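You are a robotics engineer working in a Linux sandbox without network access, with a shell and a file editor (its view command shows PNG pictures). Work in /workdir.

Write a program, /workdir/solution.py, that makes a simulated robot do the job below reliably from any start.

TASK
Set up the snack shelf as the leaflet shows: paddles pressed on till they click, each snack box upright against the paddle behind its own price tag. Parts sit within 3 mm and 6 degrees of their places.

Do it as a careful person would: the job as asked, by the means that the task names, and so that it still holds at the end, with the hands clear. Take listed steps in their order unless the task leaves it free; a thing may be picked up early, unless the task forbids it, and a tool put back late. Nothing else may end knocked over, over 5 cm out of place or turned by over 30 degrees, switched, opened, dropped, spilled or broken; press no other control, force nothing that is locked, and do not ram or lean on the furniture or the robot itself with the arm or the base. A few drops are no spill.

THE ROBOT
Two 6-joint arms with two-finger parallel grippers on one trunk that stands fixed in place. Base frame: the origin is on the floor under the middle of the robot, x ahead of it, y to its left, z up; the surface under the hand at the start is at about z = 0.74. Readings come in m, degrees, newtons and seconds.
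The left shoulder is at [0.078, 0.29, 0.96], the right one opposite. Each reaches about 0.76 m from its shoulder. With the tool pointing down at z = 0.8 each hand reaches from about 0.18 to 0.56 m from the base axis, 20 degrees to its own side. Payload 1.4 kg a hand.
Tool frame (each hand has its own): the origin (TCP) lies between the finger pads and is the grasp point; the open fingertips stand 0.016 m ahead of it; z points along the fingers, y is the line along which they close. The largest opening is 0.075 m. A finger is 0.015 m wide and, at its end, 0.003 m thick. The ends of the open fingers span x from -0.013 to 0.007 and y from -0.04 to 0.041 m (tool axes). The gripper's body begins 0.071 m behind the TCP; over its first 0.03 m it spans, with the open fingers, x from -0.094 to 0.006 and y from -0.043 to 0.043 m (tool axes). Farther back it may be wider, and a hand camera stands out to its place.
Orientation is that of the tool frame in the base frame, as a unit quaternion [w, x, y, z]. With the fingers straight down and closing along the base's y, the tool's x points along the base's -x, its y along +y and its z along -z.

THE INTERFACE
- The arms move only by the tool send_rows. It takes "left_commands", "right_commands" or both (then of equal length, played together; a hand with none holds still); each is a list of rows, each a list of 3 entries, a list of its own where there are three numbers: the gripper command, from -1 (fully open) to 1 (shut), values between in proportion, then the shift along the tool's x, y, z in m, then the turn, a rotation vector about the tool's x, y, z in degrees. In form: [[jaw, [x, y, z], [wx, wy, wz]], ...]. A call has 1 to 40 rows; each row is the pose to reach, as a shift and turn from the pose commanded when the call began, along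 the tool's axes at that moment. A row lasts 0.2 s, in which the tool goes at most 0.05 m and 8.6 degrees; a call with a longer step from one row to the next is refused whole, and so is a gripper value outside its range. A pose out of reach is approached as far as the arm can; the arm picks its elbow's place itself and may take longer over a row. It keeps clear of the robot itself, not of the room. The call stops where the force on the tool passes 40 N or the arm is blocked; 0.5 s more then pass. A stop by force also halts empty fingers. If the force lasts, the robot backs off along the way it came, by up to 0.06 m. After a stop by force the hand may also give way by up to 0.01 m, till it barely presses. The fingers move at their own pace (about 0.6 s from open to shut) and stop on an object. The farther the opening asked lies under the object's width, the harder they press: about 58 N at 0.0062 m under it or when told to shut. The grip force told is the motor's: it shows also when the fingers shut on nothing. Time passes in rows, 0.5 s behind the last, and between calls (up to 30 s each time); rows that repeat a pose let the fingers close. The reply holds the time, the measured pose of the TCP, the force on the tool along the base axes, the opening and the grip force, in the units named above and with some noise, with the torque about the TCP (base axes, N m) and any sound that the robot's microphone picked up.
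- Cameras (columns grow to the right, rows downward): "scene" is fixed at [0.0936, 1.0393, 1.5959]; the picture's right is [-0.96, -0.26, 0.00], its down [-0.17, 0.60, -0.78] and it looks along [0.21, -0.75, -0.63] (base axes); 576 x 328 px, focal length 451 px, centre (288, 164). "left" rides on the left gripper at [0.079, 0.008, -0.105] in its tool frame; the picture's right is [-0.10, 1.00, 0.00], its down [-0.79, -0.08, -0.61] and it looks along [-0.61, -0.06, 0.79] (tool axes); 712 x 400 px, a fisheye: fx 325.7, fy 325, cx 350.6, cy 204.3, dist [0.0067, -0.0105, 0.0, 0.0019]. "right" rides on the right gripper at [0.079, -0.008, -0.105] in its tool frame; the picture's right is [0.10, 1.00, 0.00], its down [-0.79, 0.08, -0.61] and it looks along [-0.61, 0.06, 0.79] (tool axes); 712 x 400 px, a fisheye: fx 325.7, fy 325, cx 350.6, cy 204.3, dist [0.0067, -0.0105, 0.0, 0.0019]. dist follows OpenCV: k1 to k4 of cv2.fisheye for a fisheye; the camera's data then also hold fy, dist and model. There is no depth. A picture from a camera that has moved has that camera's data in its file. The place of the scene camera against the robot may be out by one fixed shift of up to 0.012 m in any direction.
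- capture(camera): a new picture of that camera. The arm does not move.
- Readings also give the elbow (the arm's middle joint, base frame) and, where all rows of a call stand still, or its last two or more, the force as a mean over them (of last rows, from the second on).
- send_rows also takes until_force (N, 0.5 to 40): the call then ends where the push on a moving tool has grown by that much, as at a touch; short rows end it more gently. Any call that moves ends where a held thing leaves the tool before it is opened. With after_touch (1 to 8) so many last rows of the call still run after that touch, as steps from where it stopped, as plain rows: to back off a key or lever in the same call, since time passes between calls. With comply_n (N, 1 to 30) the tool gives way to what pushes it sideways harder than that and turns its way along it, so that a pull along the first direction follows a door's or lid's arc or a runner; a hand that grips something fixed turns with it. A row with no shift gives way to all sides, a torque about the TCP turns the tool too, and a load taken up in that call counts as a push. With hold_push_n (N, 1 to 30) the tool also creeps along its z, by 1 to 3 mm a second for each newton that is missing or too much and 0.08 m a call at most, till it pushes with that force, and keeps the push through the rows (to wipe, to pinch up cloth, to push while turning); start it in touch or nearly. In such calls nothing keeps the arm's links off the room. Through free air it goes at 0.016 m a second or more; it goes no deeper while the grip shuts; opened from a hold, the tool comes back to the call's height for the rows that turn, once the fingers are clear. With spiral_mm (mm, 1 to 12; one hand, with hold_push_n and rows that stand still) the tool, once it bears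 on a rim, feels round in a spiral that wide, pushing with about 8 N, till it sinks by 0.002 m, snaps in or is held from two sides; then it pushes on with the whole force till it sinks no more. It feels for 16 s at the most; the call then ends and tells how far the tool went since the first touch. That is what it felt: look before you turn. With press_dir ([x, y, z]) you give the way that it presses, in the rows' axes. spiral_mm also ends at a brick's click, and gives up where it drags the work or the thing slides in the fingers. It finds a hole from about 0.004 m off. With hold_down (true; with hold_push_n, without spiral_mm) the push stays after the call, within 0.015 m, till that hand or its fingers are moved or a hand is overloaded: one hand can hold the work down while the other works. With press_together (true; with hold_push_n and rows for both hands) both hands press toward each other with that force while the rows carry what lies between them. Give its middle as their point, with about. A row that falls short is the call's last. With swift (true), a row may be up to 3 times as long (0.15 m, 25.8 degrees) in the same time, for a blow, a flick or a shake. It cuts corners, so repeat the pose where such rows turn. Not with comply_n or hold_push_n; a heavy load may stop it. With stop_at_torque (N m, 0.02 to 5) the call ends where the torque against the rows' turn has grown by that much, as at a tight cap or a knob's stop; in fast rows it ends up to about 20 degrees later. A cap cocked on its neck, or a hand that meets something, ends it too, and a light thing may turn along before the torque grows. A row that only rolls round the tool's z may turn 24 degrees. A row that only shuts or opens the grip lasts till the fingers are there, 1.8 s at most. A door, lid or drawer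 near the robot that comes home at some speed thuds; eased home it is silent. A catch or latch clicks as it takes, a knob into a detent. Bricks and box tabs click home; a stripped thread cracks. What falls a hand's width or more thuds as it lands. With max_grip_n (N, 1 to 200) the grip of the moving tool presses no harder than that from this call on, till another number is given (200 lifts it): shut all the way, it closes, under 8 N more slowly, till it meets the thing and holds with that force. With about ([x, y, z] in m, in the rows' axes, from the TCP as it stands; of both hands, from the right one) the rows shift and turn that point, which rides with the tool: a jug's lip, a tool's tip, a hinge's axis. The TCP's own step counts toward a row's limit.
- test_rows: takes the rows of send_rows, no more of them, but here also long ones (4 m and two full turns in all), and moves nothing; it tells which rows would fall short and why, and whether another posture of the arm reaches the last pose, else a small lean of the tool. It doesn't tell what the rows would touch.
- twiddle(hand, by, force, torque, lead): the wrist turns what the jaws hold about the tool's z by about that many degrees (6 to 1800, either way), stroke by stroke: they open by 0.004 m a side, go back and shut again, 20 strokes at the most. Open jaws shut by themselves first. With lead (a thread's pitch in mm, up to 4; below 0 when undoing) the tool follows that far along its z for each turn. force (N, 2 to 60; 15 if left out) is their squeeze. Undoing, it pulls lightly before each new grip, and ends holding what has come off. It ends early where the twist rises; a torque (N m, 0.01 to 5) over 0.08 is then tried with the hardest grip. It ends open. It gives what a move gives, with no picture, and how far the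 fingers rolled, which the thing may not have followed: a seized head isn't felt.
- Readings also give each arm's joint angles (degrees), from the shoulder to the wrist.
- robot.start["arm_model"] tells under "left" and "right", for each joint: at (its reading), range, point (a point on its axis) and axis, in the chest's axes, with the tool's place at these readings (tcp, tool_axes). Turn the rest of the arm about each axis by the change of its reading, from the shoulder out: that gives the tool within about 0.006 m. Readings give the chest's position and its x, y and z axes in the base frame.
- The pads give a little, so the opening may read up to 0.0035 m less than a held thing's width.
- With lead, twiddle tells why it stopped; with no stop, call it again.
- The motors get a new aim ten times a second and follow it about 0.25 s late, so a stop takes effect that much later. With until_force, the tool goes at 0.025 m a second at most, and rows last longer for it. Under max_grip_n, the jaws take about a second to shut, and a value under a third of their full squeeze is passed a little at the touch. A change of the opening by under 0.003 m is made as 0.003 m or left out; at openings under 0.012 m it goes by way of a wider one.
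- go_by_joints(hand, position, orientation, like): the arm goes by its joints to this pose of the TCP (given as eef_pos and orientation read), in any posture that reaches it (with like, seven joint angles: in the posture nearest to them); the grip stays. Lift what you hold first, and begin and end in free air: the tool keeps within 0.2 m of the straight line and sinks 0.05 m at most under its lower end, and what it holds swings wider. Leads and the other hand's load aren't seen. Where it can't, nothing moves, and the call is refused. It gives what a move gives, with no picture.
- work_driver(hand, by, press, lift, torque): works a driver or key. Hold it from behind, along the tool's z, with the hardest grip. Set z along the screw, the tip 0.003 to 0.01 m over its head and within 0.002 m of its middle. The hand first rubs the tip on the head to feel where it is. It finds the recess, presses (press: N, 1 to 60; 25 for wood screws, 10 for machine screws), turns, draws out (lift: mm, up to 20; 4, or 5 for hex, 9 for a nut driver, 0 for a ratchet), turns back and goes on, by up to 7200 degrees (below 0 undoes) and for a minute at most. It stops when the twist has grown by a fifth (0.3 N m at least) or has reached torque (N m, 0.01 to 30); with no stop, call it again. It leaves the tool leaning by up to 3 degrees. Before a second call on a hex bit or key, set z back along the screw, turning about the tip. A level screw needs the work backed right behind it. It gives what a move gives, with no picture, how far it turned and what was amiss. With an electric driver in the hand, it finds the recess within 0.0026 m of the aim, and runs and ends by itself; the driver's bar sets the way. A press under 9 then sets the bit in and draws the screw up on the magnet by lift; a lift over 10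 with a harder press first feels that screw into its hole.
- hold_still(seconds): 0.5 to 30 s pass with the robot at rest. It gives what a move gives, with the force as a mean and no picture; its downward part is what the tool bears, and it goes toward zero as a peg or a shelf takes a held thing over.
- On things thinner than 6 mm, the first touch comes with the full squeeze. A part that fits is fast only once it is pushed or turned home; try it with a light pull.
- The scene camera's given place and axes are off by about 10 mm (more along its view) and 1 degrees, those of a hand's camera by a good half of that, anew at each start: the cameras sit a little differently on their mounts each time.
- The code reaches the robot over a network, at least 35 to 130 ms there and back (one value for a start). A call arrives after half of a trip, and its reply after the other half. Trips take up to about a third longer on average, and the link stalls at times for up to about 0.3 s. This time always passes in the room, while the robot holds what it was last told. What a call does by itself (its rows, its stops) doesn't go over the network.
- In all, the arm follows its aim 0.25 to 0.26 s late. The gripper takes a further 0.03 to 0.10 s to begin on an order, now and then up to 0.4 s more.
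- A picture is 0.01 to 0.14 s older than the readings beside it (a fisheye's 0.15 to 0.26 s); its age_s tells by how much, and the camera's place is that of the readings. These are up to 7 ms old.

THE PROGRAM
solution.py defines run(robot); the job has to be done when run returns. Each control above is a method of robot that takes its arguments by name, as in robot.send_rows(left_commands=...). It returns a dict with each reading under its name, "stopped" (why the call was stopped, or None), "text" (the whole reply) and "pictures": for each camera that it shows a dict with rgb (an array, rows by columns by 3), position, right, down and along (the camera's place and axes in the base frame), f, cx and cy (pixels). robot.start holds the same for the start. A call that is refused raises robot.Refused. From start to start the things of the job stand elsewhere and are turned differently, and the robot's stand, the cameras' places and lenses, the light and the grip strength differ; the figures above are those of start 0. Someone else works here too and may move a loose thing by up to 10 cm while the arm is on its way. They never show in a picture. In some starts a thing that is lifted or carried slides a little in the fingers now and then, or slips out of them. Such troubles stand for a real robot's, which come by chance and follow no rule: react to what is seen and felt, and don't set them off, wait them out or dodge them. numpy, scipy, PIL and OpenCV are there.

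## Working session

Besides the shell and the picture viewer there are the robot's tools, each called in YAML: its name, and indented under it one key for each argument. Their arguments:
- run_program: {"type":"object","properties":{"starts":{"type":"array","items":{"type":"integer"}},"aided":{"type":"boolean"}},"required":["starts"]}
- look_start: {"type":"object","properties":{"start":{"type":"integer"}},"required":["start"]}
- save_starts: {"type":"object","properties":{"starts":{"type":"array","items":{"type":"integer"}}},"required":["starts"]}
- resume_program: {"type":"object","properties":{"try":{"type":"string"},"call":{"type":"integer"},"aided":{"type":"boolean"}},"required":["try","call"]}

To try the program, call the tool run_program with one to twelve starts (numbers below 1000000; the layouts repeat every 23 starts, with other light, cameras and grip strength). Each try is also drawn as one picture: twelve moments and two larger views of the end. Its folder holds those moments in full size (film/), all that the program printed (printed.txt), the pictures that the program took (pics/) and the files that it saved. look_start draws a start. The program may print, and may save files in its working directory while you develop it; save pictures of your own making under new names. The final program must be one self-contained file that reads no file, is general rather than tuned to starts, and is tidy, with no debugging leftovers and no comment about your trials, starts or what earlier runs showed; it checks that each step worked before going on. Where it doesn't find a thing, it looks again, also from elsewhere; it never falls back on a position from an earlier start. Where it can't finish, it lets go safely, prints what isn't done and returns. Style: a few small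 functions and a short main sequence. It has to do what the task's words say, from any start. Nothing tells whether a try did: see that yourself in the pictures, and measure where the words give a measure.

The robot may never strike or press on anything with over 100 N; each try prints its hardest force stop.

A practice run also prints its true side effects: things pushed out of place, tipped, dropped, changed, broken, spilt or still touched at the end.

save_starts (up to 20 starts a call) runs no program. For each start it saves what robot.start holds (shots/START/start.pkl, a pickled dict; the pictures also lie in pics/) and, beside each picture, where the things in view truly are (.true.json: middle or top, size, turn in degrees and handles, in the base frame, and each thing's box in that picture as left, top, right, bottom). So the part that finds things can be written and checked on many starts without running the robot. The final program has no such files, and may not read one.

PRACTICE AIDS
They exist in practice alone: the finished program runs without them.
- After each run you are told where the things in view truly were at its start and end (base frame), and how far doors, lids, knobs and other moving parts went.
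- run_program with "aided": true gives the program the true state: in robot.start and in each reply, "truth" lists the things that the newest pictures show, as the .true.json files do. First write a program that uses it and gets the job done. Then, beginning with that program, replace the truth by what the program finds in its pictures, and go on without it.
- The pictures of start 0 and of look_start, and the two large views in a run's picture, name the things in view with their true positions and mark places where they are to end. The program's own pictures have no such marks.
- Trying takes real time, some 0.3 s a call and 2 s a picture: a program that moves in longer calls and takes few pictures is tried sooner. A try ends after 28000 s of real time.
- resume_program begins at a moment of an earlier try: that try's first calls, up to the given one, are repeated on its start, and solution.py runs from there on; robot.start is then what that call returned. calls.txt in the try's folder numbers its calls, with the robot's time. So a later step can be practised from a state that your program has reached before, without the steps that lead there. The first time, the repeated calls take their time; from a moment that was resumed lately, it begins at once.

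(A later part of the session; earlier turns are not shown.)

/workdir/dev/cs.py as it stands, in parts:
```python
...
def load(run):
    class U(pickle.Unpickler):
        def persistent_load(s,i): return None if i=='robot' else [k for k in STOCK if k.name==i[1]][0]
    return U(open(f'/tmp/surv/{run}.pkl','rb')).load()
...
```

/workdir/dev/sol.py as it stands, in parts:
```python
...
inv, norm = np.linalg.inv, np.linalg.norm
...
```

View /workdir/v/a.png

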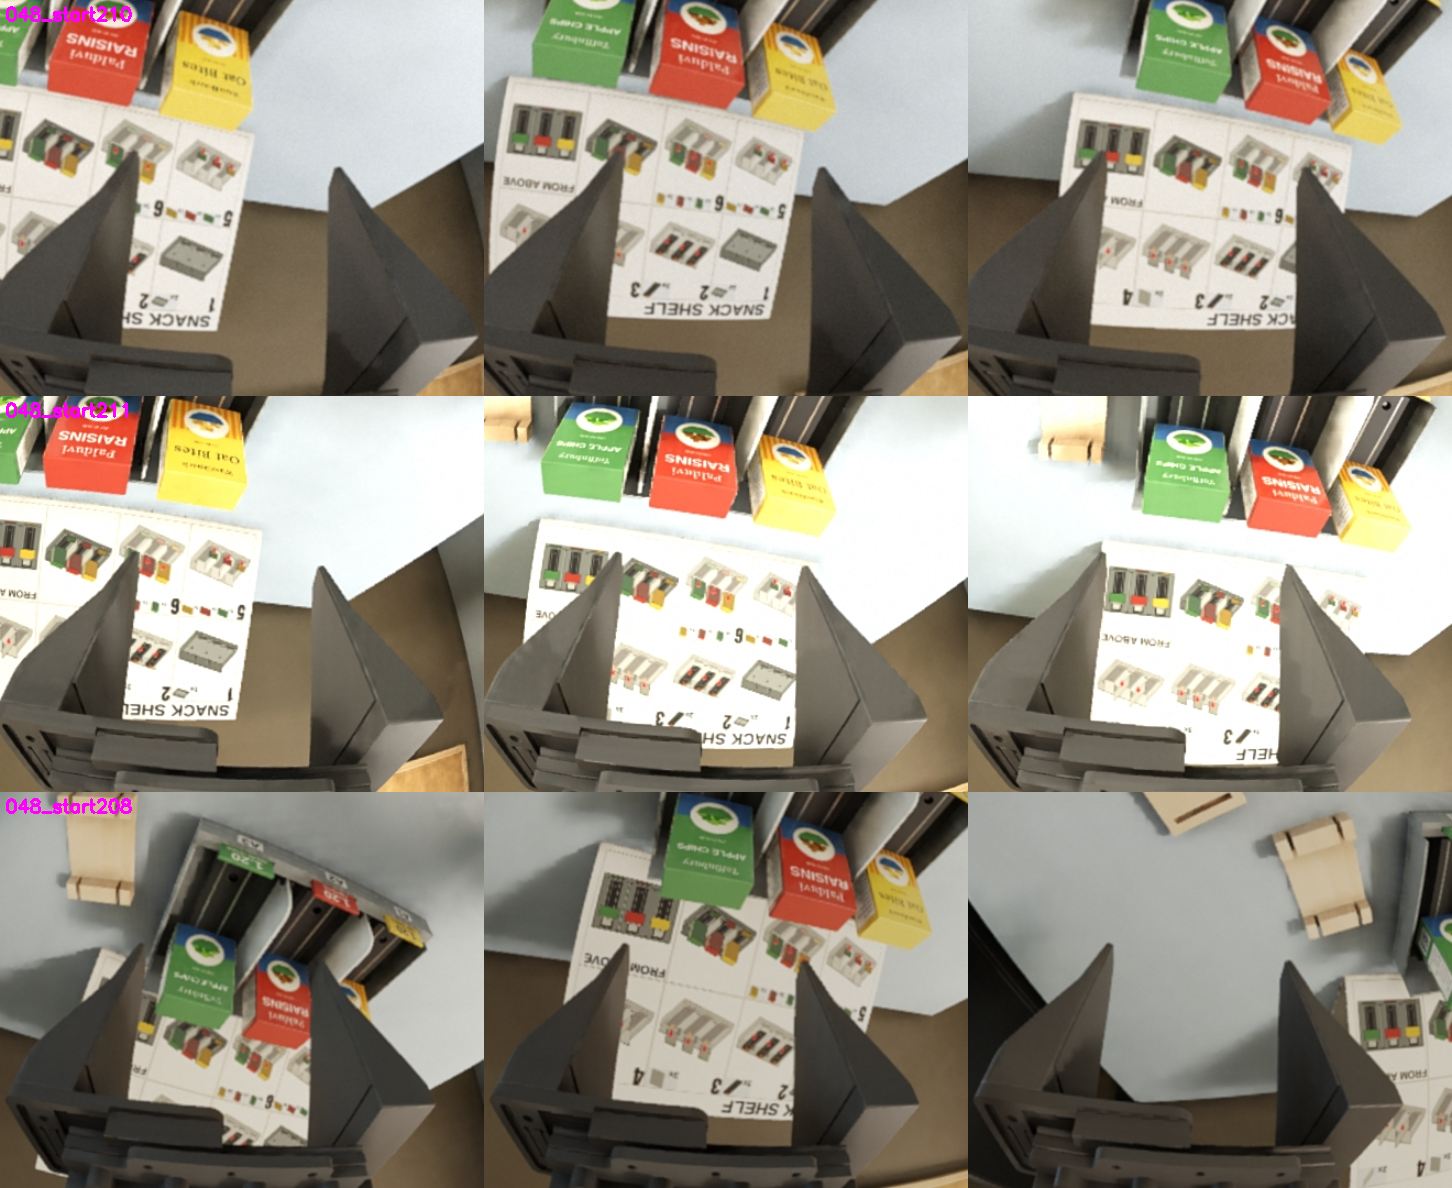

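```bash
cd /workdir; tail -14 runs/048_start208/calls.txt; ls runs/048_start208/pics | sort -n | tail -12; cat > dev/tv.py <<'EOF'
import sys,re,numpy as np
"""stdin: lines 'N: <truly at the end text>' -> offsets in the shelf frame"""
for line in sys.stdin:
    if not line.strip(): continue
    n,rest=line.split(':',1)
    T=[(m[0].strip(),np.array(eval(m[1]))*1000,float(m[2])) for m in re.findall(r'([a-z ]+?) (?:middle )?(\[[^\]]*\]),? (?:turned )?(-?[\d.]+)',rest)]
    s=T[0]; a=np.radians(s[2]); R=np.array([[np.cos(a),np.sin(a)],[-np.sin(a),np.cos(a)]])
    out=[]
    for name,p,yaw in T[1:]:
        k=name.split()[-1]; x,y=R@(p-s[1])[:2]
        col={'yellow':-90,'red':0,'green':90}.get(name.split()[0])
        X=col if col is not None else min((-45,45) if k=='divider' else (-90,0,90),key=lambda v:abs(v-x))
        Y,Z={'divider':(5,783),'track':(5,767),'tag':(-87,775),'box':(35.3,813),'paddle':(66.3,804)}[k]
        d=np.array([x-X,y-Y,p[2]-Z]); dy=(yaw-s[2]+90)%180-90
        out.append((np.linalg.norm(d),abs(dy),name,d.round(1)))
    w=max(out,key=lambda o:o[0]); print(n,len(out),'parts; worst %.1f mm (%s %s), %.0f deg'%(w[0],w[2],w[3],max(o[1] for o in out)))
EOF
python3 dev/tv.py <<'EOF'
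206: shelf [0.47, 0.048, 0.775] -89; divider [0.475, 0.093, 0.783] -89; divider [0.476, 0.003, 0.783] -89; track [0.477, -0.042, 0.767] -90; yellow tag [0.382, 0.136, 0.775] -89; yellow box [0.505, 0.137, 0.813] -90; track [0.475, 0.138, 0.767] -90; red tag [0.383, 0.046, 0.775] -89; red box [0.506, 0.047, 0.813] 90; track [0.476, 0.048, 0.767] -90; green tag [0.384, -0.044, 0.775] -89; green box [0.507, -0.043, 0.813] -89; paddle [0.538, -0.042, 0.804] -89
207: shelf [0.463, 0.004, 0.775] -90; divider [0.469, -0.04, 0.783] -89; divider [0.468, 0.05, 0.783] -90; track [0.468, 0.004, 0.767] -90; yellow tag [0.375, 0.093, 0.775] -90; yellow box [0.498, 0.095, 0.813] -90; track [0.469, -0.086, 0.767] -90; red tag [0.375, 0.003, 0.775] -89; red box [0.498, 0.005, 0.813] -90; track [0.468, 0.094, 0.767] -90; green tag [0.376, -0.087, 0.775] -90; green box [0.499, -0.086, 0.813] -89; paddle [0.53, -0.086, 0.804] -89
208: shelf [0.52, 0.056, 0.775] -89; divider [0.526, 0.012, 0.783] -89; divider [0.525, 0.102, 0.783] -89; track [0.525, 0.057, 0.767] -90; yellow tag [0.431, 0.145, 0.775] -89; yellow box [0.554, 0.145, 0.813] -89; track [0.526, -0.034, 0.767] -89; red tag [0.432, 0.055, 0.775] -89; red box [0.555, 0.058, 0.813] 90; track [0.524, 0.147, 0.767] -89; green tag [0.433, -0.035, 0.775] -89; green box [0.555, -0.032, 0.813] -89; paddle [0.587, -0.033, 0.804] -89
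209: shelf [0.495, -0.003, 0.775] -90; divider [0.501, -0.047, 0.783] -90; divider [0.5, 0.042, 0.783] -89; track [0.5, 0.088, 0.767] -90; yellow tag [0.407, 0.086, 0.775] -90; yellow box [0.53, 0.086, 0.813] -89; track [0.501, -0.093, 0.767] -90; red tag [0.407, -0.004, 0.775] -89; red box [0.53, -0.003, 0.813] -90; track [0.5, -0.003, 0.767] -90; green tag [0.408, -0.094, 0.775] -90; green box [0.53, -0.093, 0.813] 90; paddle [0.561, 0.088, 0.804] -90
210: shelf [0.529, -0.057, 0.775] -94; divider [0.532, -0.102, 0.783] -94; divider [0.538, -0.012, 0.783] -94; track [0.541, 0.033, 0.767] -94; yellow tag [0.449, 0.039, 0.775] -94; yellow box [0.57, 0.031, 0.813] -93; track [0.529, -0.147, 0.767] -94; red tag [0.442, -0.051, 0.775] -94; red box [0.564, -0.058, 0.813] -95; track [0.535, -0.057, 0.767] -95; green tag [0.436, -0.141, 0.775] -94; paddle [0.589, -0.151, 0.804] -94
211: shelf [0.491, -0.09, 0.775] -87; divider [0.494, -0.045, 0.783] -87; divider [0.499, -0.134, 0.783] -87; track [0.501, -0.18, 0.767] -87; yellow tag [0.398, -0.006, 0.775] -87; yellow box [0.521, 0.001, 0.813] 93; track [0.491, 0.0, 0.767] -87; red tag [0.404, -0.096, 0.775] -87; red box [0.526, -0.089, 0.813] 93; track [0.496, -0.09, 0.767] -87; green tag [0.408, -0.186, 0.775] -87; green box [0.53, -0.178, 0.813] 93; paddle [0.562, -0.177, 0.804] -90
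EOF
```

```text
500 1146.5 s send_rows
501 1146.6 s capture
502 1148.7 s send_rows
503 1148.8 s capture
504 1152.0 s send_rows
505 1156.2 s send_rows
506 1156.3 s capture
507 1158.1 s send_rows
508 1158.2 s capture
509 1160.2 s send_rows
510 1160.4 s capture
511 1163.2 s send_rows
512 1163.3 s capture
513 1173.1 s send_rows
552_left.json
552_left.png
554_left.json
554_left.png
557_right.json
557_right.png
559_right.json
559_right.png
561_right.json
561_right.png
563_right.json
563_right.png
206 12 parts; worst 2.0 mm (yellow box [1.6 1.2 0. ]), 1 deg
207 12 parts; worst 1.4 mm (yellow tag [ 1. -1.  0.]), 1 deg
208 12 parts; worst 2.3 mm (green box [-1.4 -1.8  0. ]), 1 deg
209 12 parts; worst 1.4 mm (yellow tag [ 1. -1.  0.]), 1 deg
210 11 parts; worst 1.5 mm (red box [-1.4 -0.3  0. ]), 1 deg
211 12 parts; worst 1.9 mm (yellow tag [ 1.2 -1.5  0. ]), 3 deg
```

```bash
cd /workdir; for n in 557 559 561 563; do python3 -c "
import json;j=json.load(open('runs/048_start208/pics/${n}_right.json'));print({k:j[k] for k in j if k in('position','right','along','age_s')})"; done; sed -n 495,513p runs/048_start208/calls.txt | tr '\n' ';'; python3 - <<'EOF'
import cv2,numpy as np
ims=[cv2.imread(f'/workdir/runs/048_start208/pics/{n}_right.png') for n in (557,559,561,563)]
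cv2.imwrite('/workdir/v/a.png',np.vstack([np.hstack(ims[:2]),np.hstack(ims[2:])]))
EOF
```

```text
{'position': [0.2399, -0.0521, 1.0469], 'right': [-0.5499, 0.8336, -0.0541], 'along': [0.6156, 0.3606, -0.7007], 'age_s': 0.167}
{'position': [0.2974, -0.1001, 1.0363], 'right': [-0.3888, 0.9188, -0.0685], 'along': [0.7352, 0.2647, -0.624], 'age_s': 0.195}
{'position': [0.3592, -0.0644, 1.0247], 'right': [-0.2197, 0.9723, -0.0796], 'along': [0.8986, 0.17, -0.4045], 'age_s': 0.189}
{'position': [0.3072, -0.2365, 1.0285], 'right': [0.2415, 0.9683, -0.0633], 'along': [0.7143, -0.2216, -0.6639], 'age_s': 0.183}
495 1138.1 s capture;496 1140.1 s send_rows;497 1140.2 s capture;498 1143.3 s send_rows;499 1143.4 s capture;500 1146.5 s send_rows;501 1146.6 s capture;502 1148.7 s send_rows;503 1148.8 s capture;504 1152.0 s send_rows;505 1156.2 s send_rows;506 1156.3 s capture;507 1158.1 s send_rows;508 1158.2 s capture;509 1160.2 s send_rows;510 1160.4 s capture;511 1163.2 s send_rows;512 1163.3 s capture;513 1173.1 s send_rows;
```

View /workdir/v/a.png

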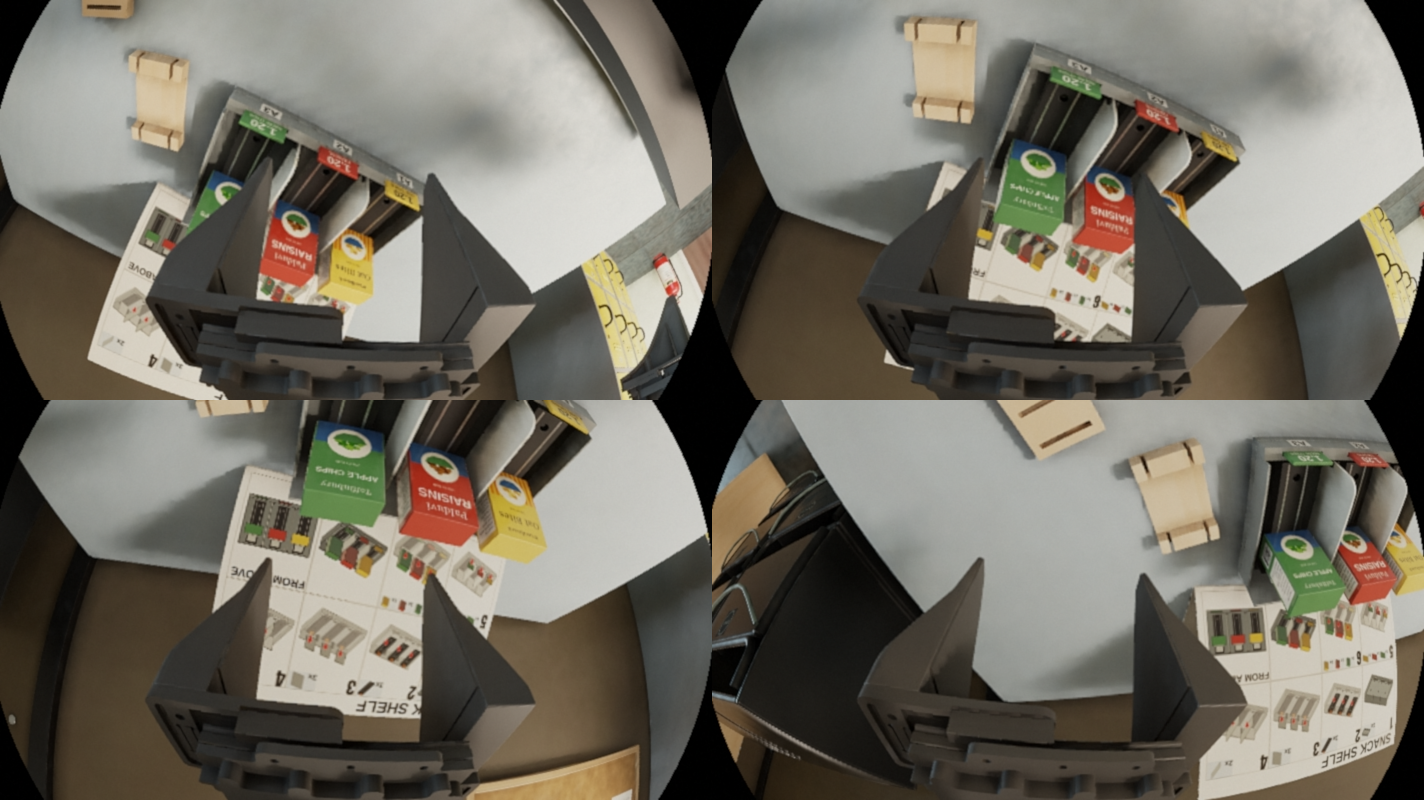

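```bash
cd /workdir; grep -nE "log\(|DEV|note\(|checkpoint|compare\(|time\.|open\(|pickle|truth|show_stock|print\(" solution.py | grep -v "np.log"; sed -n 1,135p solution.py; grep -n "#" solution.py | sed -n 1,80p | cut -c1-170
```

```text
999:        """Degrees to spare at these poses, by the readings and in truth."""
1631:        print('The robot refused a call:', refusal)
1635:    print('Not in place: ' + ', '.join(undone) if undone else 'The shelf is set up.')
"""Sets up the snack shelf: tracks, paddles, dividers, price tags and boxes, in the leaflet's order.

Lengths are in mm and angles in degrees. The world frame is the base frame raised to the table top.
A thing's own frame has its origin under its middle, x along its width and y toward its back.
"""
import contextlib
import copy
import itertools

import cv2
import numpy as np
from scipy.spatial.transform import Rotation

inv, norm = np.linalg.inv, np.linalg.norm
TABLE = 740
SIDE = {'left': 1, 'right': -1}


# ---------------------------------------------------------------- poses

def move(x=0, y=0, z=0):
    x, y, z = np.broadcast_arrays(x, y, z)
    M = np.tile(np.eye(4), x.shape + (1, 1))
    M[..., :3, 3] = np.stack([x, y, z], -1)
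    return M


def turn(axis, angle):
    a = np.radians(angle)
    i, j = (axis + 1) % 3, (axis + 2) % 3
    M = np.tile(np.eye(4), np.shape(a) + (1, 1))
    M[..., i, i] = M[..., j, j] = np.cos(a)
    M[..., j, i], M[..., i, j] = np.sin(a), -np.sin(a)
    return M


def pose_of(step):
    """The pose that a step (shift, rotation vector) stands for."""
    step = np.asarray(step, float)
    M = move(*np.moveaxis(step[..., :3], -1, 0))
    M[..., :3, :3] = Rotation.from_rotvec(np.radians(step[..., 3:])).as_matrix()
    return M


def step_of(M):
    return np.concatenate([M[..., :3, 3], np.degrees(Rotation.from_matrix(M[..., :3, :3]).as_rotvec())], -1)


def carry(M, points):
    return points @ np.swapaxes(M[..., :3, :3], -1, -2) + M[..., None, :3, 3]


def flat(x, y, yaw):
    return move(x, y) @ turn(2, yaw)


def unit(v):
    return v / (norm(v, axis=-1, keepdims=True) + 1e-12)


def ramp(value, low, high):
    return np.clip((value - low) / (high - low), 0, 1)


def grid(*axes):
    return np.array(list(itertools.product(*axes)), float)


# ---------------------------------------------------------------- kinematics

LOW, HIGH = np.array([-143, -83, 7, -83, 7, -113]), np.array([168, 113, 170, 83, 173, 113])
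DOWN = turn(1, 180)


def links(side, q):
    """The frames of shoulder, elbow, wrist and tool at joint angles q."""
    q = np.moveaxis(q, -1, 0)
    shoulder = move(60, 300 * side, 220) @ turn(2, -side * q[0]) @ move(20) @ turn(1, q[1])
    elbow = shoulder @ move(z=264) @ turn(1, q[2] - 90)
    wrist = elbow @ move(245, 0, 60) @ turn(1, q[3] - 90)
    tool = wrist @ move(z=-74) @ turn(0, side * (q[4] - 90)) @ turn(2, side * q[5]) @ move(-44, 0, -166.3) @ DOWN
    return shoulder, elbow, wrist, tool


def forward(side, q):
    return links(side, q)[3]


def backward(side, M):
    """Joint angles for the tool pose M; out of reach the arm comes out stretched."""
    x, z = M[..., :3, 0], M[..., :3, 2]
    centre = M[..., :3, 3] - 166.3 * z - 44 * x - [60, 300 * side, 220]
    out = unit(centre * [1, 1, 0])
    across = np.cross([0, 0, 1], out)
    dip = np.arctan2((z * out).sum(-1), z[..., 2]) % (2 * np.pi)
    axis = out * np.cos(dip)[..., None] - np.sin(dip)[..., None] * [0, 0, 1]
    swing = np.arcsin(np.clip((z * across).sum(-1), -1, 1))
    roll = np.arctan2((x * np.cross(z, axis)).sum(-1), (x * axis).sum(-1))
    r, h = (centre * out).sum(-1) - 20 - 74 * np.sin(dip), centre[..., 2] - 74 * np.cos(dip)
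    upper, fore = 264, np.hypot(245, 60)
    bend = np.arccos(np.clip((r * r + h * h - upper ** 2 - fore ** 2) / (2 * upper * fore), -1, 1))
    shoulder = np.arctan2(r, h) - np.arctan2(fore * np.sin(bend), upper + fore * np.cos(bend))
    elbow = bend + np.arctan2(60, 245)
    heading = np.arctan2(out[..., 1], out[..., 0])
    return np.degrees(np.stack([-side * heading, shoulder, elbow, dip - shoulder - elbow,
                                np.pi / 2 + side * swing, -side * roll], -1))


def room(q):
    """Degrees left to the nearest joint limit or to the stretched arm."""
    return np.minimum(np.minimum(q - LOW, HIGH - q).min(-1), np.minimum((q[..., 2] - 26) / 2, 80 - q[..., 3]))


def tool_at(point, yaw=0, pitch=0):
    """The tool at point, leaning by pitch from straight down toward the heading yaw."""
    return move(*point) @ turn(2, yaw) @ turn(1, -pitch) @ DOWN


def hand_balls(side, opening):
    """Balls (centre, radius) that stand for the fingers, the gripper, the wrist and the camera, in the tool frame."""
    edges = np.array([[(7, 0, 13), (7, 0, -57)], [(7, 3, 13), (7, 8, -14)], [(7, 9, -17), (7, 24, -57)], [(-4, 0, 13), (-47, 0, -33)],
                      [(-4, 3, 13), (-47, 12, -33)], [(2, 0, 13), (-30, 0, -57)], [(-47, 5, -33), (-88, 8, -57)]])
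    along = np.array([0, .08, .18, .3, .45, .62, .8, 1])[:, None, None]
    finger = np.pad((edges[:, 0] + along * (edges[:, 1] - edges[:, 0])).reshape(-1, 3) + [0, opening / 2, 0], ((0, 0), (0, 1)))
    body = grid((-82, -63, -44, -25, -6), (-31, -10, 10, 31), [-70], [13])
    others = [(-44, 0, -105, 36), (-44, 0, -166, 70), (85, 8 * side, -114, 18), (55, 4 * side, -110, 10), (25, 0, -105, 12)]
    return np.vstack([finger, finger * [1, -1, 1, 1], body, others])


# ---------------------------------------------------------------- what the things look like

NONE, BARE, GLARE, DARK, LIGHT, BLACK, GREY, WHITE, WOOD, ORANGE, YELLOW, RED, GREEN = range(13)


def rect(a0, a1, b0, b1):
19:# ---------------------------------------------------------------- poses
69:# ---------------------------------------------------------------- kinematics
130:# ---------------------------------------------------------------- what the things look like
213:        edges += mark(rect(x - 25.64, x + 25.64, -89.53, -84.53), 30, DARK)  # the tag's slot
214:        edges += mark(rect(x - 12.1, x + 12.1, 11.9, 26.9), -94, LIGHT, 1, -1)  # the lane's label
215:        for y in -57, 35:  # the pins
223:    for y in -62.2, 30.4:  # the holes
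225:    for x in 10.75, -13.27:  # the stripes
300:# ---------------------------------------------------------------- pictures
302:WARM, WAN = .08, .035  # by how much white parts are warmer in colour than the table: as a rule, and in a cold light
497:# ---------------------------------------------------------------- where things are
499:# An arm's errors: joint offsets, their drift, sag under gravity, give under the motors' push, base shift, camera mount.
707:# ---------------------------------------------------------------- finding things
769:            evidence -= cv2.morphologyEx(evidence.clip(0), cv2.MORPH_OPEN, np.ones([reach * 8 // 5] * 2))  # patches too large
845:# ---------------------------------------------------------------- keeping clear
887:# ---------------------------------------------------------------- moving
889:# How far the aim has to lead a joint against its friction, when it turns down and when it turns up.
891:PLAY = np.array([.22, .3, .35, .35, .4, .5])  # turning a joint back by less than this does more harm than good
893:STIFFNESS = np.radians([80, 80, 80, 10, 10, 10])  # N m for each degree of lead
894:BEND = np.array([0, -.49, 1, -.51, 0, 0])  # bends a stretched elbow and leaves the tool about where it is
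1064:# ---------------------------------------------------------------- choosing grips
1206:# ---------------------------------------------------------------- handling the parts
1209:# Tool poses from which the left hand looks over its half of the table: x, y, z, heading, lean. The right mirrors them.
1214:SLIP = np.array([1, .03, 1, .05, 1.5, .05])  # how a thing can shift between the finger pads
1215:SWUNG = turn(1, np.arange(-75, 76, 15))  # how it can swing round between them
1216:TOTTER = np.array([1, 1, .8, .8, 1, 1])  # how a tall part can sit amiss on the shelf
1217:ON_RAIL = move(0, 74) @ turn(0, -6) @ move(0, -84)  # a divider that rests on the front rail instead of in its guides
1267:    # -------------------------------------------- looking
1361:                least = .8 if thing is self.shelf and wider > 4 else .65  # shifted by a lane, the shelf looks much the same
1419:    # -------------------------------------------- handling
1508:            leeway = place.leeway[2] + 10 * (part.kind is DIVIDER and not seek)  # last try: it may have slid down in the fingers unseen
1554:    # -------------------------------------------- the steps
```

```bash
cd /workdir; cat src/e_find.py
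```

```text
# ---------------------------------------------------------------- finding things

CELL = 4
XS, YS = np.arange(140, 880, CELL), np.arange(-720, 780, CELL)
CELLS = grid(XS, YS, [0])


class Chart:
    """What some pictures show over the table's cells, apart from the things that are known already."""

    def __init__(self, pictures, known=()):
        self.views = []
        for picture in pictures:
            view = inv(picture.camera())
            hulls = [corners for thing in known for corners in carry(view @ thing.pose(), thing.shape.corners)]
            self.views.append((picture, view, picture.free & picture.outside(hulls)))

    def sights(self, points):
        """For each picture, the pixels of the points and how well it shows them."""
        for picture, view, open_ in self.views:
            local = carry(view, points)
            where = picture.at(picture.project(local))
            yield picture, where, open_[where] * ramp(norm(local, axis=-1), 620, 280)

    def evidence(self, height, colour):
        """For each cell, how far the pictures speak for that colour at that height, from -1 to 1."""
        total, weights = 0, .5
        for picture, where, weight in self.sights(CELLS + [0, 0, height]):
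            fits = picture.colours()
            total, weights = total + weight * (fits[(*where, colour)] / 255 - fits[(*where, BARE)] / 255), weights + weight
        return (total / weights).reshape(len(XS), len(YS)).astype(np.float32)

    def ridges(self, height):
        """For each cell, the level edge that the pictures agree on at that height: its strength, and its direction doubled."""
        total, weights = 0, .5
        for (picture, where, weight), (_, view, _) in zip(self.sights(CELLS + [0, 0, height]), self.views):
            pixels = picture.project(carry(view, CELLS + [0, 0, height])).reshape(len(XS), len(YS), 2) @ [1, 1j]
            field = picture.edges(3)[where].astype(np.float32) @ [1, 1j]
            x, y = [(slope.ravel() * np.sqrt(field).conj()).real for slope in np.gradient(pixels)]
            total, weights = total - weight * abs(field) * (x + 1j * y) ** 2 / (x * x + y * y + 1e-9), weights + weight
        return (total / weights).reshape(len(XS), len(YS))

    def table(self):
        """The cells within the outline of the bare table."""
        bare = self.evidence(0, GLARE) - 2 * self.evidence(0, NONE) > .45
        bare = cv2.morphologyEx(bare.astype(np.uint8), cv2.MORPH_OPEN, np.ones((5, 5)))
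        patches = sorted(cv2.findContours(bare, cv2.RETR_EXTERNAL, cv2.CHAIN_APPROX_SIMPLE)[0], key=cv2.contourArea)
        large = [patch for patch in patches if cv2.contourArea(patch) > .2 * cv2.contourArea(patches[-1])]
        return cv2.dilate(cv2.fillConvexPoly(0 * bare, cv2.convexHull(np.vstack(large)), 1), np.ones((7, 7))) if large else 1

    def best_pictures(self, thing):
        points = carry(thing.pose(), thing.shape.points[::5])
        shown = [(weight.mean(), picture) for picture, _, weight in self.sights(points)]
        return [picture for weight, picture in sorted(shown, key=lambda pair: -pair[0]) if weight > .08]

    def candidates(self, kind, rest, levels, count):
        """The likeliest poses by its colours and its top edges, each with its merit."""
        reach = int(norm(carry(rest, kind.shape.corners)[..., :2], axis=-1).max() + 14) // CELL
        patch, yaws = grid(*[np.arange(-reach, reach + 1) * CELL] * 2, [0]), np.arange(0, 360 / len(kind.turns), 10)
        merit = np.zeros((len(yaws), len(XS), len(YS)), np.float32)
        for height, colour in levels.items():
            evidence = self.evidence(height, colour)
            evidence -= cv2.morphologyEx(evidence.clip(0), cv2.MORPH_OPEN, np.ones([reach * 8 // 5] * 2))  # patches too large
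            for k, yaw in enumerate(yaws):
                depth = depth_in(carry(inv(turn(2, yaw) @ rest), patch + [0, 0, height]), kind.shape.boxes).max(1)
                inside, around = ramp(depth, -3, 0), (depth < -6) & (depth > -14)
                kernel = (inside / inside.sum() - .5 * around / around.sum()).reshape(2 * reach + 1, -1)
                merit[k] += cv2.filter2D(evidence, -1, kernel, borderType=cv2.BORDER_CONSTANT) / len(levels)
        points, along = carry(rest, kind.shape.points), kind.shape.along @ rest[:3, :3].T
        top = (points[:, 2] > points[:, 2].max() - .5) & (abs(along[:, 2]) < .1)
        ridges = self.ridges(points[:, 2].max())
        for k, yaw in enumerate(yaws):
            kernel, spin = np.zeros((2 * reach + 1,) * 2, complex), np.exp(1j * np.radians(yaw))
            cells = np.rint(carry(turn(2, yaw), points[top])[:, :2] / CELL).astype(int) + reach
            np.add.at(kernel, tuple(cells.T), (spin * (along[top] @ [1, 1j, 0])) ** 2 / top.sum())
            for part in np.real, np.imag:
                merit[k] += .4 * cv2.filter2D(part(ridges), -1, part(kernel), borderType=cv2.BORDER_CONSTANT)
        merit *= np.maximum(self.table(), .4 * (kind is LEAFLET))
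        untried, apart = merit.copy(), max(5, reach // 4)
        for _ in range(count):
            k, i, j = np.unravel_index(untried.argmax(), merit.shape)
            if merit[k, i, j] > .15:
                yield flat(XS[i], YS[j], yaws[k]) @ rest, merit[k, i, j]
            untried[np.arange(k - 3, k + 4) % len(yaws), max(i - apart, 0):i + apart + 1, max(j - apart, 0):j + apart + 1] = 0
            untried[:, max(i - 20, 0):i + 21, max(j - 20, 0):j + 21] *= .9


def confirm(world, thing, chart, tries, benefit=0.):
    """Fits the thing to its best pictures; tells how much of its outline they bear out."""
    matched, amount = 11 * benefit, 11
    for picture in chart.best_pictures(thing)[:4]:
        picture.arm.drift(30)
        fit = world.measure(picture, thing, .75 if thing.kind is SHELF else .55, tries)
        matched, amount = matched + fit.support * fit.amount, amount + fit.amount - .6 * fit.dazzled
    return matched / amount


def try_pose(world, thing, pose, chart, tries, fallen):
    spread = 12 if thing.kind is SHELF else 6
    thing.known = True
    thing.put(None, pose, np.array([spread, spread, 5 * fallen, 6 * fallen, 6 * fallen, 7]) + .1)
    return confirm(world, thing, chart, tries)


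def belong(*kinds):
    """Whether one of the two is a holder that the other stands in."""
    return {*kinds} in [{RACK, DIVIDER}] + [{BLOCK, tag} for tag in TAGS]


def overlaps(world, thing):
    points = carry(thing.pose(), thing.shape.points)
    others = [other for other in world.things if other is not thing and other.bearer is not thing and not belong(thing.kind, other.kind)]
    depths = [depth_in(carry(inv(other.pose()), points), other.shape.boxes).max(1) for other in others]
    return any((depth > 1.5).mean() > .08 or (depth > -2.5).mean() > .35 for depth in depths)


def find(world, things, pictures, effort, fallen=False):
    """Looks for things of one kind in the pictures and enters those that it finds in the world."""
    kind, state, trials = things[0].kind, world.state(), []
    chart = Chart(pictures, [thing for thing in world.things if thing.kind is kind or not (fallen or belong(kind, thing.kind))])
    guesses = [(thing.local, .5) for thing in things if thing.bearer is None and thing.local[0, 3]]
    for rest, levels in kind.falls if fallen else kind.rests:
        guesses += chart.candidates(kind, rest, levels, effort * (1 + len(things)))
    for pose, merit in guesses:
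        support = try_pose(world, things[0], pose, chart, 1, fallen)
        trials.append((support + .4 * merit, support, pose))
        log('   ',kind.name,things[0].pose()[:3,3],round(yaw_of(things[0].pose())),round(merit,2),round(support,2))
        world.restore(state)
    missing = list(things)
    for merit, support, pose in sorted(trials, key=lambda trial: -trial[0]):
        if missing and support > .55 and merit > .75:
            state = world.state()
            if try_pose(world, missing[0], pose, chart, 3, fallen) > (.72 if kind is SHELF else .62) and not overlaps(world, missing[0]):
                missing[0].note=(round(merit,2),round(support,2))  # DEV
                missing.pop(0)
            else:
                world.restore(state)
    return not missing
```

run_program:
  starts: [212,213,214,215,216,217]

```text
start 212: the program ran to its end; ended at 1333 s after 561 calls; force stops 0; side effects: none; picture: runs/049_start212/film.png
truly, at the start (base frame, m): spare snack shelf middle [0.418, -0.092, 0.775], turned -172.0 degrees; lane divider middle [0.492, -0.236, 0.775], turned -88.0 degrees; lane divider middle [0.493, -0.28, 0.775], turned -88.0 degrees; pusher track middle [0.234, 0.196, 0.755], turned 137.0 degrees; yellow price tag middle [0.361, -0.344, 0.761], turned -95.0 degrees; yellow oat bites box middle [0.458, 0.265, 0.787], turned 131.0 degrees; pusher track middle [0.643, 0.326, 0.755], turned 13.0 degrees; red price tag middle [0.29, -0.337, 0.761], turned -95.0 degrees; red raisins box middle [0.469, 0.424, 0.787], turned 82.0 degrees; pusher track middle [0.603, 0.149, 0.755], turned 139.0 degrees; green price tag middle [0.325, -0.34, 0.761], turned -95.0 degrees; green apple chips box middle [0.352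, -0.427, 0.787], turned -89.0 degrees; pusher paddle middle [0.655, -0.312, 0.777], turned -103.0 degrees; pusher paddle middle [0.536, -0.398, 0.777], turned -67.0 degrees; pusher paddle middle [0.449, -0.448, 0.777], turned -88.0 degrees; tag block middle [0.325, -0.34, 0.747], turned -95.0 degrees
truly, at the end (base frame, m): spare snack shelf middle [0.418, -0.092, 0.775], turned -172.0 degrees; lane divider middle [0.464, -0.09, 0.783], turned 8.0 degrees; lane divider middle [0.375, -0.103, 0.783], turned 8.0 degrees; pusher track middle [0.508, -0.085, 0.767], turned -173.0 degrees; yellow price tag middle [0.495, 0.006, 0.775], turned 7.0 degrees; yellow oat bites box middle [0.513, -0.115, 0.813], turned 8.0 degrees; pusher track middle [0.33, -0.109, 0.767], turned -173.0 degrees; red price tag middle [0.406, -0.006, 0.775], turned 8.0 degrees; red raisins box middle [0.425, -0.127, 0.813], turned 7.0 degrees; pusher track middle [0.419, -0.097, 0.767], turned -173.0 degrees; green price tag middle [0.317, -0.018, 0.775], turned 8.0 degrees; green apple chips box middle [0.336, -0.138, 0.813], turned 8.0 degrees; pusher paddle middle [0.427, -0.158, 0.804], turned -173.0 degrees; pusher paddle middle [0.337, -0.17, 0.804], turned -171.0 degrees; pusher paddle middle [0.516, -0.146, 0.804], turned -172.0 degrees; tag block middle [0.332, -0.341, 0.747], turned -96.0 degrees
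The shelf is set up.

start 213: the program ran to its end; ended at 895 s after 395 calls; force stops 0; side effects: none; picture: runs/049_start213/film.png
truly, at the start (base frame, m): spare snack shelf middle [0.518, -0.01, 0.775], turned -86.0 degrees; lane divider middle [0.488, -0.236, 0.775], turned -118.0 degrees; lane divider middle [0.467, -0.275, 0.775], turned -118.0 degrees; pusher track middle [0.335, -0.059, 0.755], turned 164.0 degrees; yellow price tag middle [0.476, -0.368, 0.761], turned -81.0 degrees; yellow oat bites box middle [0.363, 0.383, 0.787], turned -79.0 degrees; pusher track middle [0.289, 0.193, 0.755], turned -55.0 degrees; red price tag middle [0.405, -0.38, 0.761], turned -81.0 degrees; red raisins box middle [0.498, 0.348, 0.787], turned -178.0 degrees; pusher track middle [0.508, 0.22, 0.755], turned -127.0 degrees; green price tag middle [0.44, -0.374, 0.761], turned -81.0 degrees; green apple chips box middle [0.429, -0.472, 0.787], turned -111.0 degrees; pusher paddle middle [0.699, -0.398, 0.777], turned -57.0 degrees; pusher paddle middle [0.602, -0.318, 0.777], turned -77.0 degrees; pusher paddle middle [0.59, -0.494, 0.777], turned -117.0 degrees; tag block middle [0.44, -0.374, 0.747], turned -81.0 degrees
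truly, at the end (base frame, m): spare snack shelf middle [0.518, -0.01, 0.775], turned -86.0 degrees; lane divider middle [0.526, -0.054, 0.783], turned -86.0 degrees; lane divider middle [0.521, 0.035, 0.783], turned -86.0 degrees; pusher track middle [0.517, 0.081, 0.767], turned -86.0 degrees; yellow price tag middle [0.425, 0.074, 0.775], turned -86.0 degrees; yellow oat bites box middle [0.546, 0.084, 0.813], turned -86.0 degrees; pusher track middle [0.529, -0.1, 0.767], turned -86.0 degrees; red price tag middle [0.431, -0.016, 0.775], turned -86.0 degrees; red raisins box middle [0.553, -0.008, 0.813], turned 94.0 degrees; pusher track middle [0.523, -0.01, 0.767], turned -86.0 degrees; green price tag middle [0.436, -0.106, 0.775], turned -86.0 degrees; green apple chips box middle [0.559, -0.096, 0.813], turned -86.0 degrees; tag block middle [0.438, -0.374, 0.747], turned -81.0 degrees; divider rack middle [0.476, -0.257, 0.75], turned -29.0 degrees
The shelf is set up.

start 214: the program ran to its end; ended at 734 s after 397 calls; force stops 0; side effects: none; picture: runs/049_start214/film.png
truly, at the start (base frame, m): spare snack shelf middle [0.461, 0.107, 0.775], turned -96.0 degrees; lane divider middle [0.508, -0.087, 0.775], turned -77.0 degrees; lane divider middle [0.518, -0.13, 0.775], turned -77.0 degrees; pusher track middle [0.347, 0.353, 0.755], turned 112.0 degrees; yellow price tag middle [0.509, -0.221, 0.761], turned -84.0 degrees; yellow oat bites box middle [0.357, 0.539, 0.787], turned -82.0 degrees; pusher track middle [0.581, 0.358, 0.755], turned 82.0 degrees; red price tag middle [0.438, -0.228, 0.761], turned -84.0 degrees; red raisins box middle [0.527, 0.568, 0.787], turned -5.0 degrees; pusher track middle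 [0.565, 0.481, 0.755], turned 101.0 degrees; green price tag middle [0.474, -0.224, 0.761], turned -84.0 degrees; green apple chips box middle [0.341, -0.278, 0.787], turned -123.0 degrees; pusher paddle middle [0.676, -0.269, 0.753], turned 137.0 degrees; pusher paddle middle [0.589, -0.224, 0.777], turned -73.0 degrees; pusher paddle middle [0.543, -0.36, 0.753], turned 143.0 degrees; tag block middle [0.474, -0.224, 0.747], turned -84.0 degrees
truly, at the end (base frame, m): spare snack shelf middle [0.461, 0.107, 0.775], turned -96.0 degrees; lane divider middle [0.508, -0.087, 0.775], turned -77.0 degrees; lane divider middle [0.518, -0.13, 0.775], turned -77.0 degrees; pusher track middle [0.458, 0.017, 0.767], turned -95.0 degrees; yellow price tag middle [0.509, -0.221, 0.761], turned -84.0 degrees; yellow oat bites box middle [0.357, 0.539, 0.787], turned -82.0 degrees; pusher track middle [0.318, 0.239, 0.761], turned 117.0 degrees; red price tag middle [0.438, -0.228, 0.761], turned -84.0 degrees; red raisins box middle [0.527, 0.568, 0.787], turned -5.0 degrees; pusher track middle [0.474, 0.197, 0.767], turned -95.0 degrees; green price tag middle [0.474, -0.224, 0.761], turned -84.0 degrees; green apple chips box middle [0.341, -0.278, 0.787], turned -123.0 degrees; pusher paddle middle [0.676, -0.269, 0.753], turned 137.0 degrees; pusher paddle middle [0.589, -0.224, 0.777], turned -73.0 degrees; pusher paddle middle [0.543, -0.36, 0.753], turned 143.0 degrees; tag block middle [0.474, -0.224, 0.747], turned -84.0 degrees
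truly, parts that move: deposit bin drawer slides from 0 (shut) to 260 (open) mm: 0 at the start, 0 to 0 on the way, 0 at the end
Not in place: track, paddle, paddle, paddle, divider, divider, yellow tag, red tag, green tag, yellow box, red box, green box

start 215: the program ran to its end; ended at 1074 s after 452 calls; force stops 0; side effects: none; picture: runs/049_start215/film.png
truly, at the start (base frame, m): spare snack shelf middle [0.471, -0.111, 0.775], turned -95.0 degrees; lane divider middle [0.52, -0.299, 0.775], turned -84.0 degrees; lane divider middle [0.525, -0.343, 0.775], turned -84.0 degrees; pusher track middle [0.278, -0.102, 0.755], turned 174.0 degrees; yellow price tag middle [0.386, -0.365, 0.761], turned -80.0 degrees; yellow oat bites box middle [0.428, 0.352, 0.787], turned -118.0 degrees; pusher track middle [0.502, 0.119, 0.755], turned 75.0 degrees; red price tag middle [0.315, -0.377, 0.761], turned -80.0 degrees; red raisins box middle [0.517, 0.341, 0.787], turned -107.0 degrees; pusher track middle [0.435, 0.218, 0.755], turned -74.0 degrees; green price tag middle [0.351, -0.371, 0.761], turned -80.0 degrees; green apple chips box middle [0.452, -0.527, 0.787], turned -159.0 degrees; pusher paddle middle [0.66, -0.442, 0.753], turned -68.0 degrees; pusher paddle middle [0.551, -0.42, 0.777], turned -59.0 degrees; pusher paddle middle [0.494, -0.446, 0.777], turned -88.0 degrees; tag block middle [0.351, -0.371, 0.747], turned -80.0 degrees
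truly, at the end (base frame, m): spare snack shelf middle [0.471, -0.111, 0.775], turned -95.0 degrees; lane divider middle [0.48, -0.067, 0.783], turned -95.0 degrees; lane divider middle [0.473, -0.157, 0.783], turned -95.0 degrees; pusher track middle [0.477, -0.112, 0.767], turned -95.0 degrees; yellow price tag middle [0.392, -0.015, 0.775], turned -95.0 degrees; yellow oat bites box middle [0.514, -0.026, 0.813], turned -95.0 degrees; pusher track middle [0.484, -0.023, 0.767], turned -95.0 degrees; red price tag middle [0.384, -0.105, 0.775], turned -95.0 degrees; red raisins box middle [0.507, -0.114, 0.813], turned -94.0 degrees; pusher track middle [0.469, -0.202, 0.767], turned -95.0 degrees; green price tag middle [0.377, -0.194, 0.775], turned -95.0 degrees; green apple chips box middle [0.499, -0.205, 0.813], turned -95.0 degrees; pusher paddle middle [0.53, -0.207, 0.804], turned -95.0 degrees; tag block middle [0.355, -0.369, 0.747], turned -80.0 degrees; divider rack middle [0.522, -0.32, 0.75], turned 6.0 degrees
The shelf is set up.

start 216: the program ran to its end; ended at 1629 s after 663 calls; force stops 0; side effects: none; picture: runs/049_start216/film.png
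truly, at the start (base frame, m): spare snack shelf middle [0.493, -0.131, 0.775], turned 5.0 degrees; lane divider middle [0.457, -0.279, 0.775], turned -101.0 degrees; lane divider middle [0.448, -0.322, 0.775], turned -101.0 degrees; pusher track middle [0.318, 0.046, 0.755], turned -88.0 degrees; yellow price tag middle [0.484, -0.409, 0.761], turned -95.0 degrees; yellow oat bites box middle [0.448, 0.293, 0.787], turned -80.0 degrees; pusher track middle [0.581, 0.242, 0.755], turned -172.0 degrees; red price tag middle [0.412, -0.403, 0.761], turned -95.0 degrees; red raisins box middle [0.507, 0.328, 0.787], turned -90.0 degrees; pusher track middle [0.311, 0.209, 0.755], turned 7.0 degrees; green price tag middle [0.448, -0.406, 0.761], turned -95.0 degrees; green apple chips box middle [0.428, -0.542, 0.787], turned -60.0 degrees; pusher paddle middle [0.637, -0.305, 0.753], turned 37.0 degrees; pusher paddle middle [0.541, -0.402, 0.753], turned 1.0 degrees; pusher paddle middle [0.529, -0.505, 0.777], turned -109.0 degrees; tag block middle [0.448, -0.406, 0.747], turned -95.0 degrees
truly, at the end (base frame, m): spare snack shelf middle [0.493, -0.131, 0.775], turned 5.0 degrees; lane divider middle [0.537, -0.122, 0.783], turned 5.0 degrees; lane divider middle [0.447, -0.13, 0.783], turned -175.0 degrees; pusher track middle [0.582, -0.118, 0.767], turned 6.0 degrees; yellow price tag middle [0.41, -0.226, 0.775], turned -175.0 degrees; yellow oat bites box middle [0.402, -0.104, 0.813], turned -175.0 degrees; pusher track middle [0.403, -0.134, 0.767], turned 5.0 degrees; red price tag middle [0.5, -0.219, 0.775], turned -175.0 degrees; red raisins box middle [0.49, -0.096, 0.813], turned -176.0 degrees; pusher track middle [0.492, -0.126, 0.767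], turned 5.0 degrees; green price tag middle [0.589, -0.211, 0.775], turned 5.0 degrees; green apple chips box middle [0.58, -0.089, 0.813], turned 5.0 degrees; pusher paddle middle [0.398, -0.073, 0.804], turned 5.0 degrees; pusher paddle middle [0.486, -0.065, 0.804], turned 4.0 degrees; pusher paddle middle [0.576, -0.057, 0.804], turned 4.0 degrees; tag block middle [0.448, -0.406, 0.747], turned -94.0 degrees
The shelf is set up.

start 217: the program ran to its end; ended at 1391 s after 596 calls; force stops 0; side effects: none; picture: runs/049_start217/film.png
truly, at the start (base frame, m): spare snack shelf middle [0.425, 0.123, 0.775], turned -92.0 degrees; lane divider middle [0.497, -0.052, 0.775], turned -86.0 degrees; lane divider middle [0.501, -0.096, 0.775], turned -86.0 degrees; pusher track middle [0.399, 0.372, 0.755], turned 120.0 degrees; yellow price tag middle [0.413, -0.21, 0.761], turned -105.0 degrees; yellow oat bites box middle [0.341, 0.498, 0.787], turned -93.0 degrees; pusher track middle [0.289, 0.624, 0.755], turned 67.0 degrees; red price tag middle [0.343, -0.192, 0.761], turned -105.0 degrees; red raisins box middle [0.424, 0.481, 0.787], turned 173.0 degrees; pusher track middle [0.219, 0.344, 0.755], turned 176.0 degrees; green price tag middle [0.378, -0.201, 0.761], turned -105.0 degrees; green apple chips box middle [0.363, -0.323, 0.787], turned -67.0 degrees; pusher paddle middle [0.685, -0.188, 0.753], turned 177.0 degrees; pusher paddle middle [0.552, -0.214, 0.777], turned -100.0 degrees; pusher paddle middle [0.449, -0.309, 0.777], turned -130.0 degrees; tag block middle [0.378, -0.201, 0.747], turned -105.0 degrees
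truly, at the end (base frame, m): spare snack shelf middle [0.425, 0.123, 0.775], turned -92.0 degrees; lane divider middle [0.432, 0.168, 0.783], turned -92.0 degrees; lane divider middle [0.429, 0.078, 0.783], turned -91.0 degrees; pusher track middle [0.43, 0.124, 0.767], turned -92.0 degrees; yellow price tag middle [0.34, 0.215, 0.775], turned -92.0 degrees; yellow oat bites box middle [0.463, 0.212, 0.813], turned -91.0 degrees; pusher track middle [0.433, 0.213, 0.767], turned -92.0 degrees; red price tag middle [0.337, 0.125, 0.775], turned -92.0 degrees; red raisins box middle [0.46, 0.12, 0.813], turned 88.0 degrees; pusher track middle [0.428, 0.033, 0.767], turned -92.0 degrees; green price tag middle [0.335, 0.035, 0.775], turned -92.0 degrees; green apple chips box middle [0.458, 0.031, 0.813], turned -92.0 degrees; pusher paddle middle [0.489, 0.031, 0.804], turned -91.0 degrees; tag block middle [0.375, -0.203, 0.747], turned -105.0 degrees
The shelf is set up.
```

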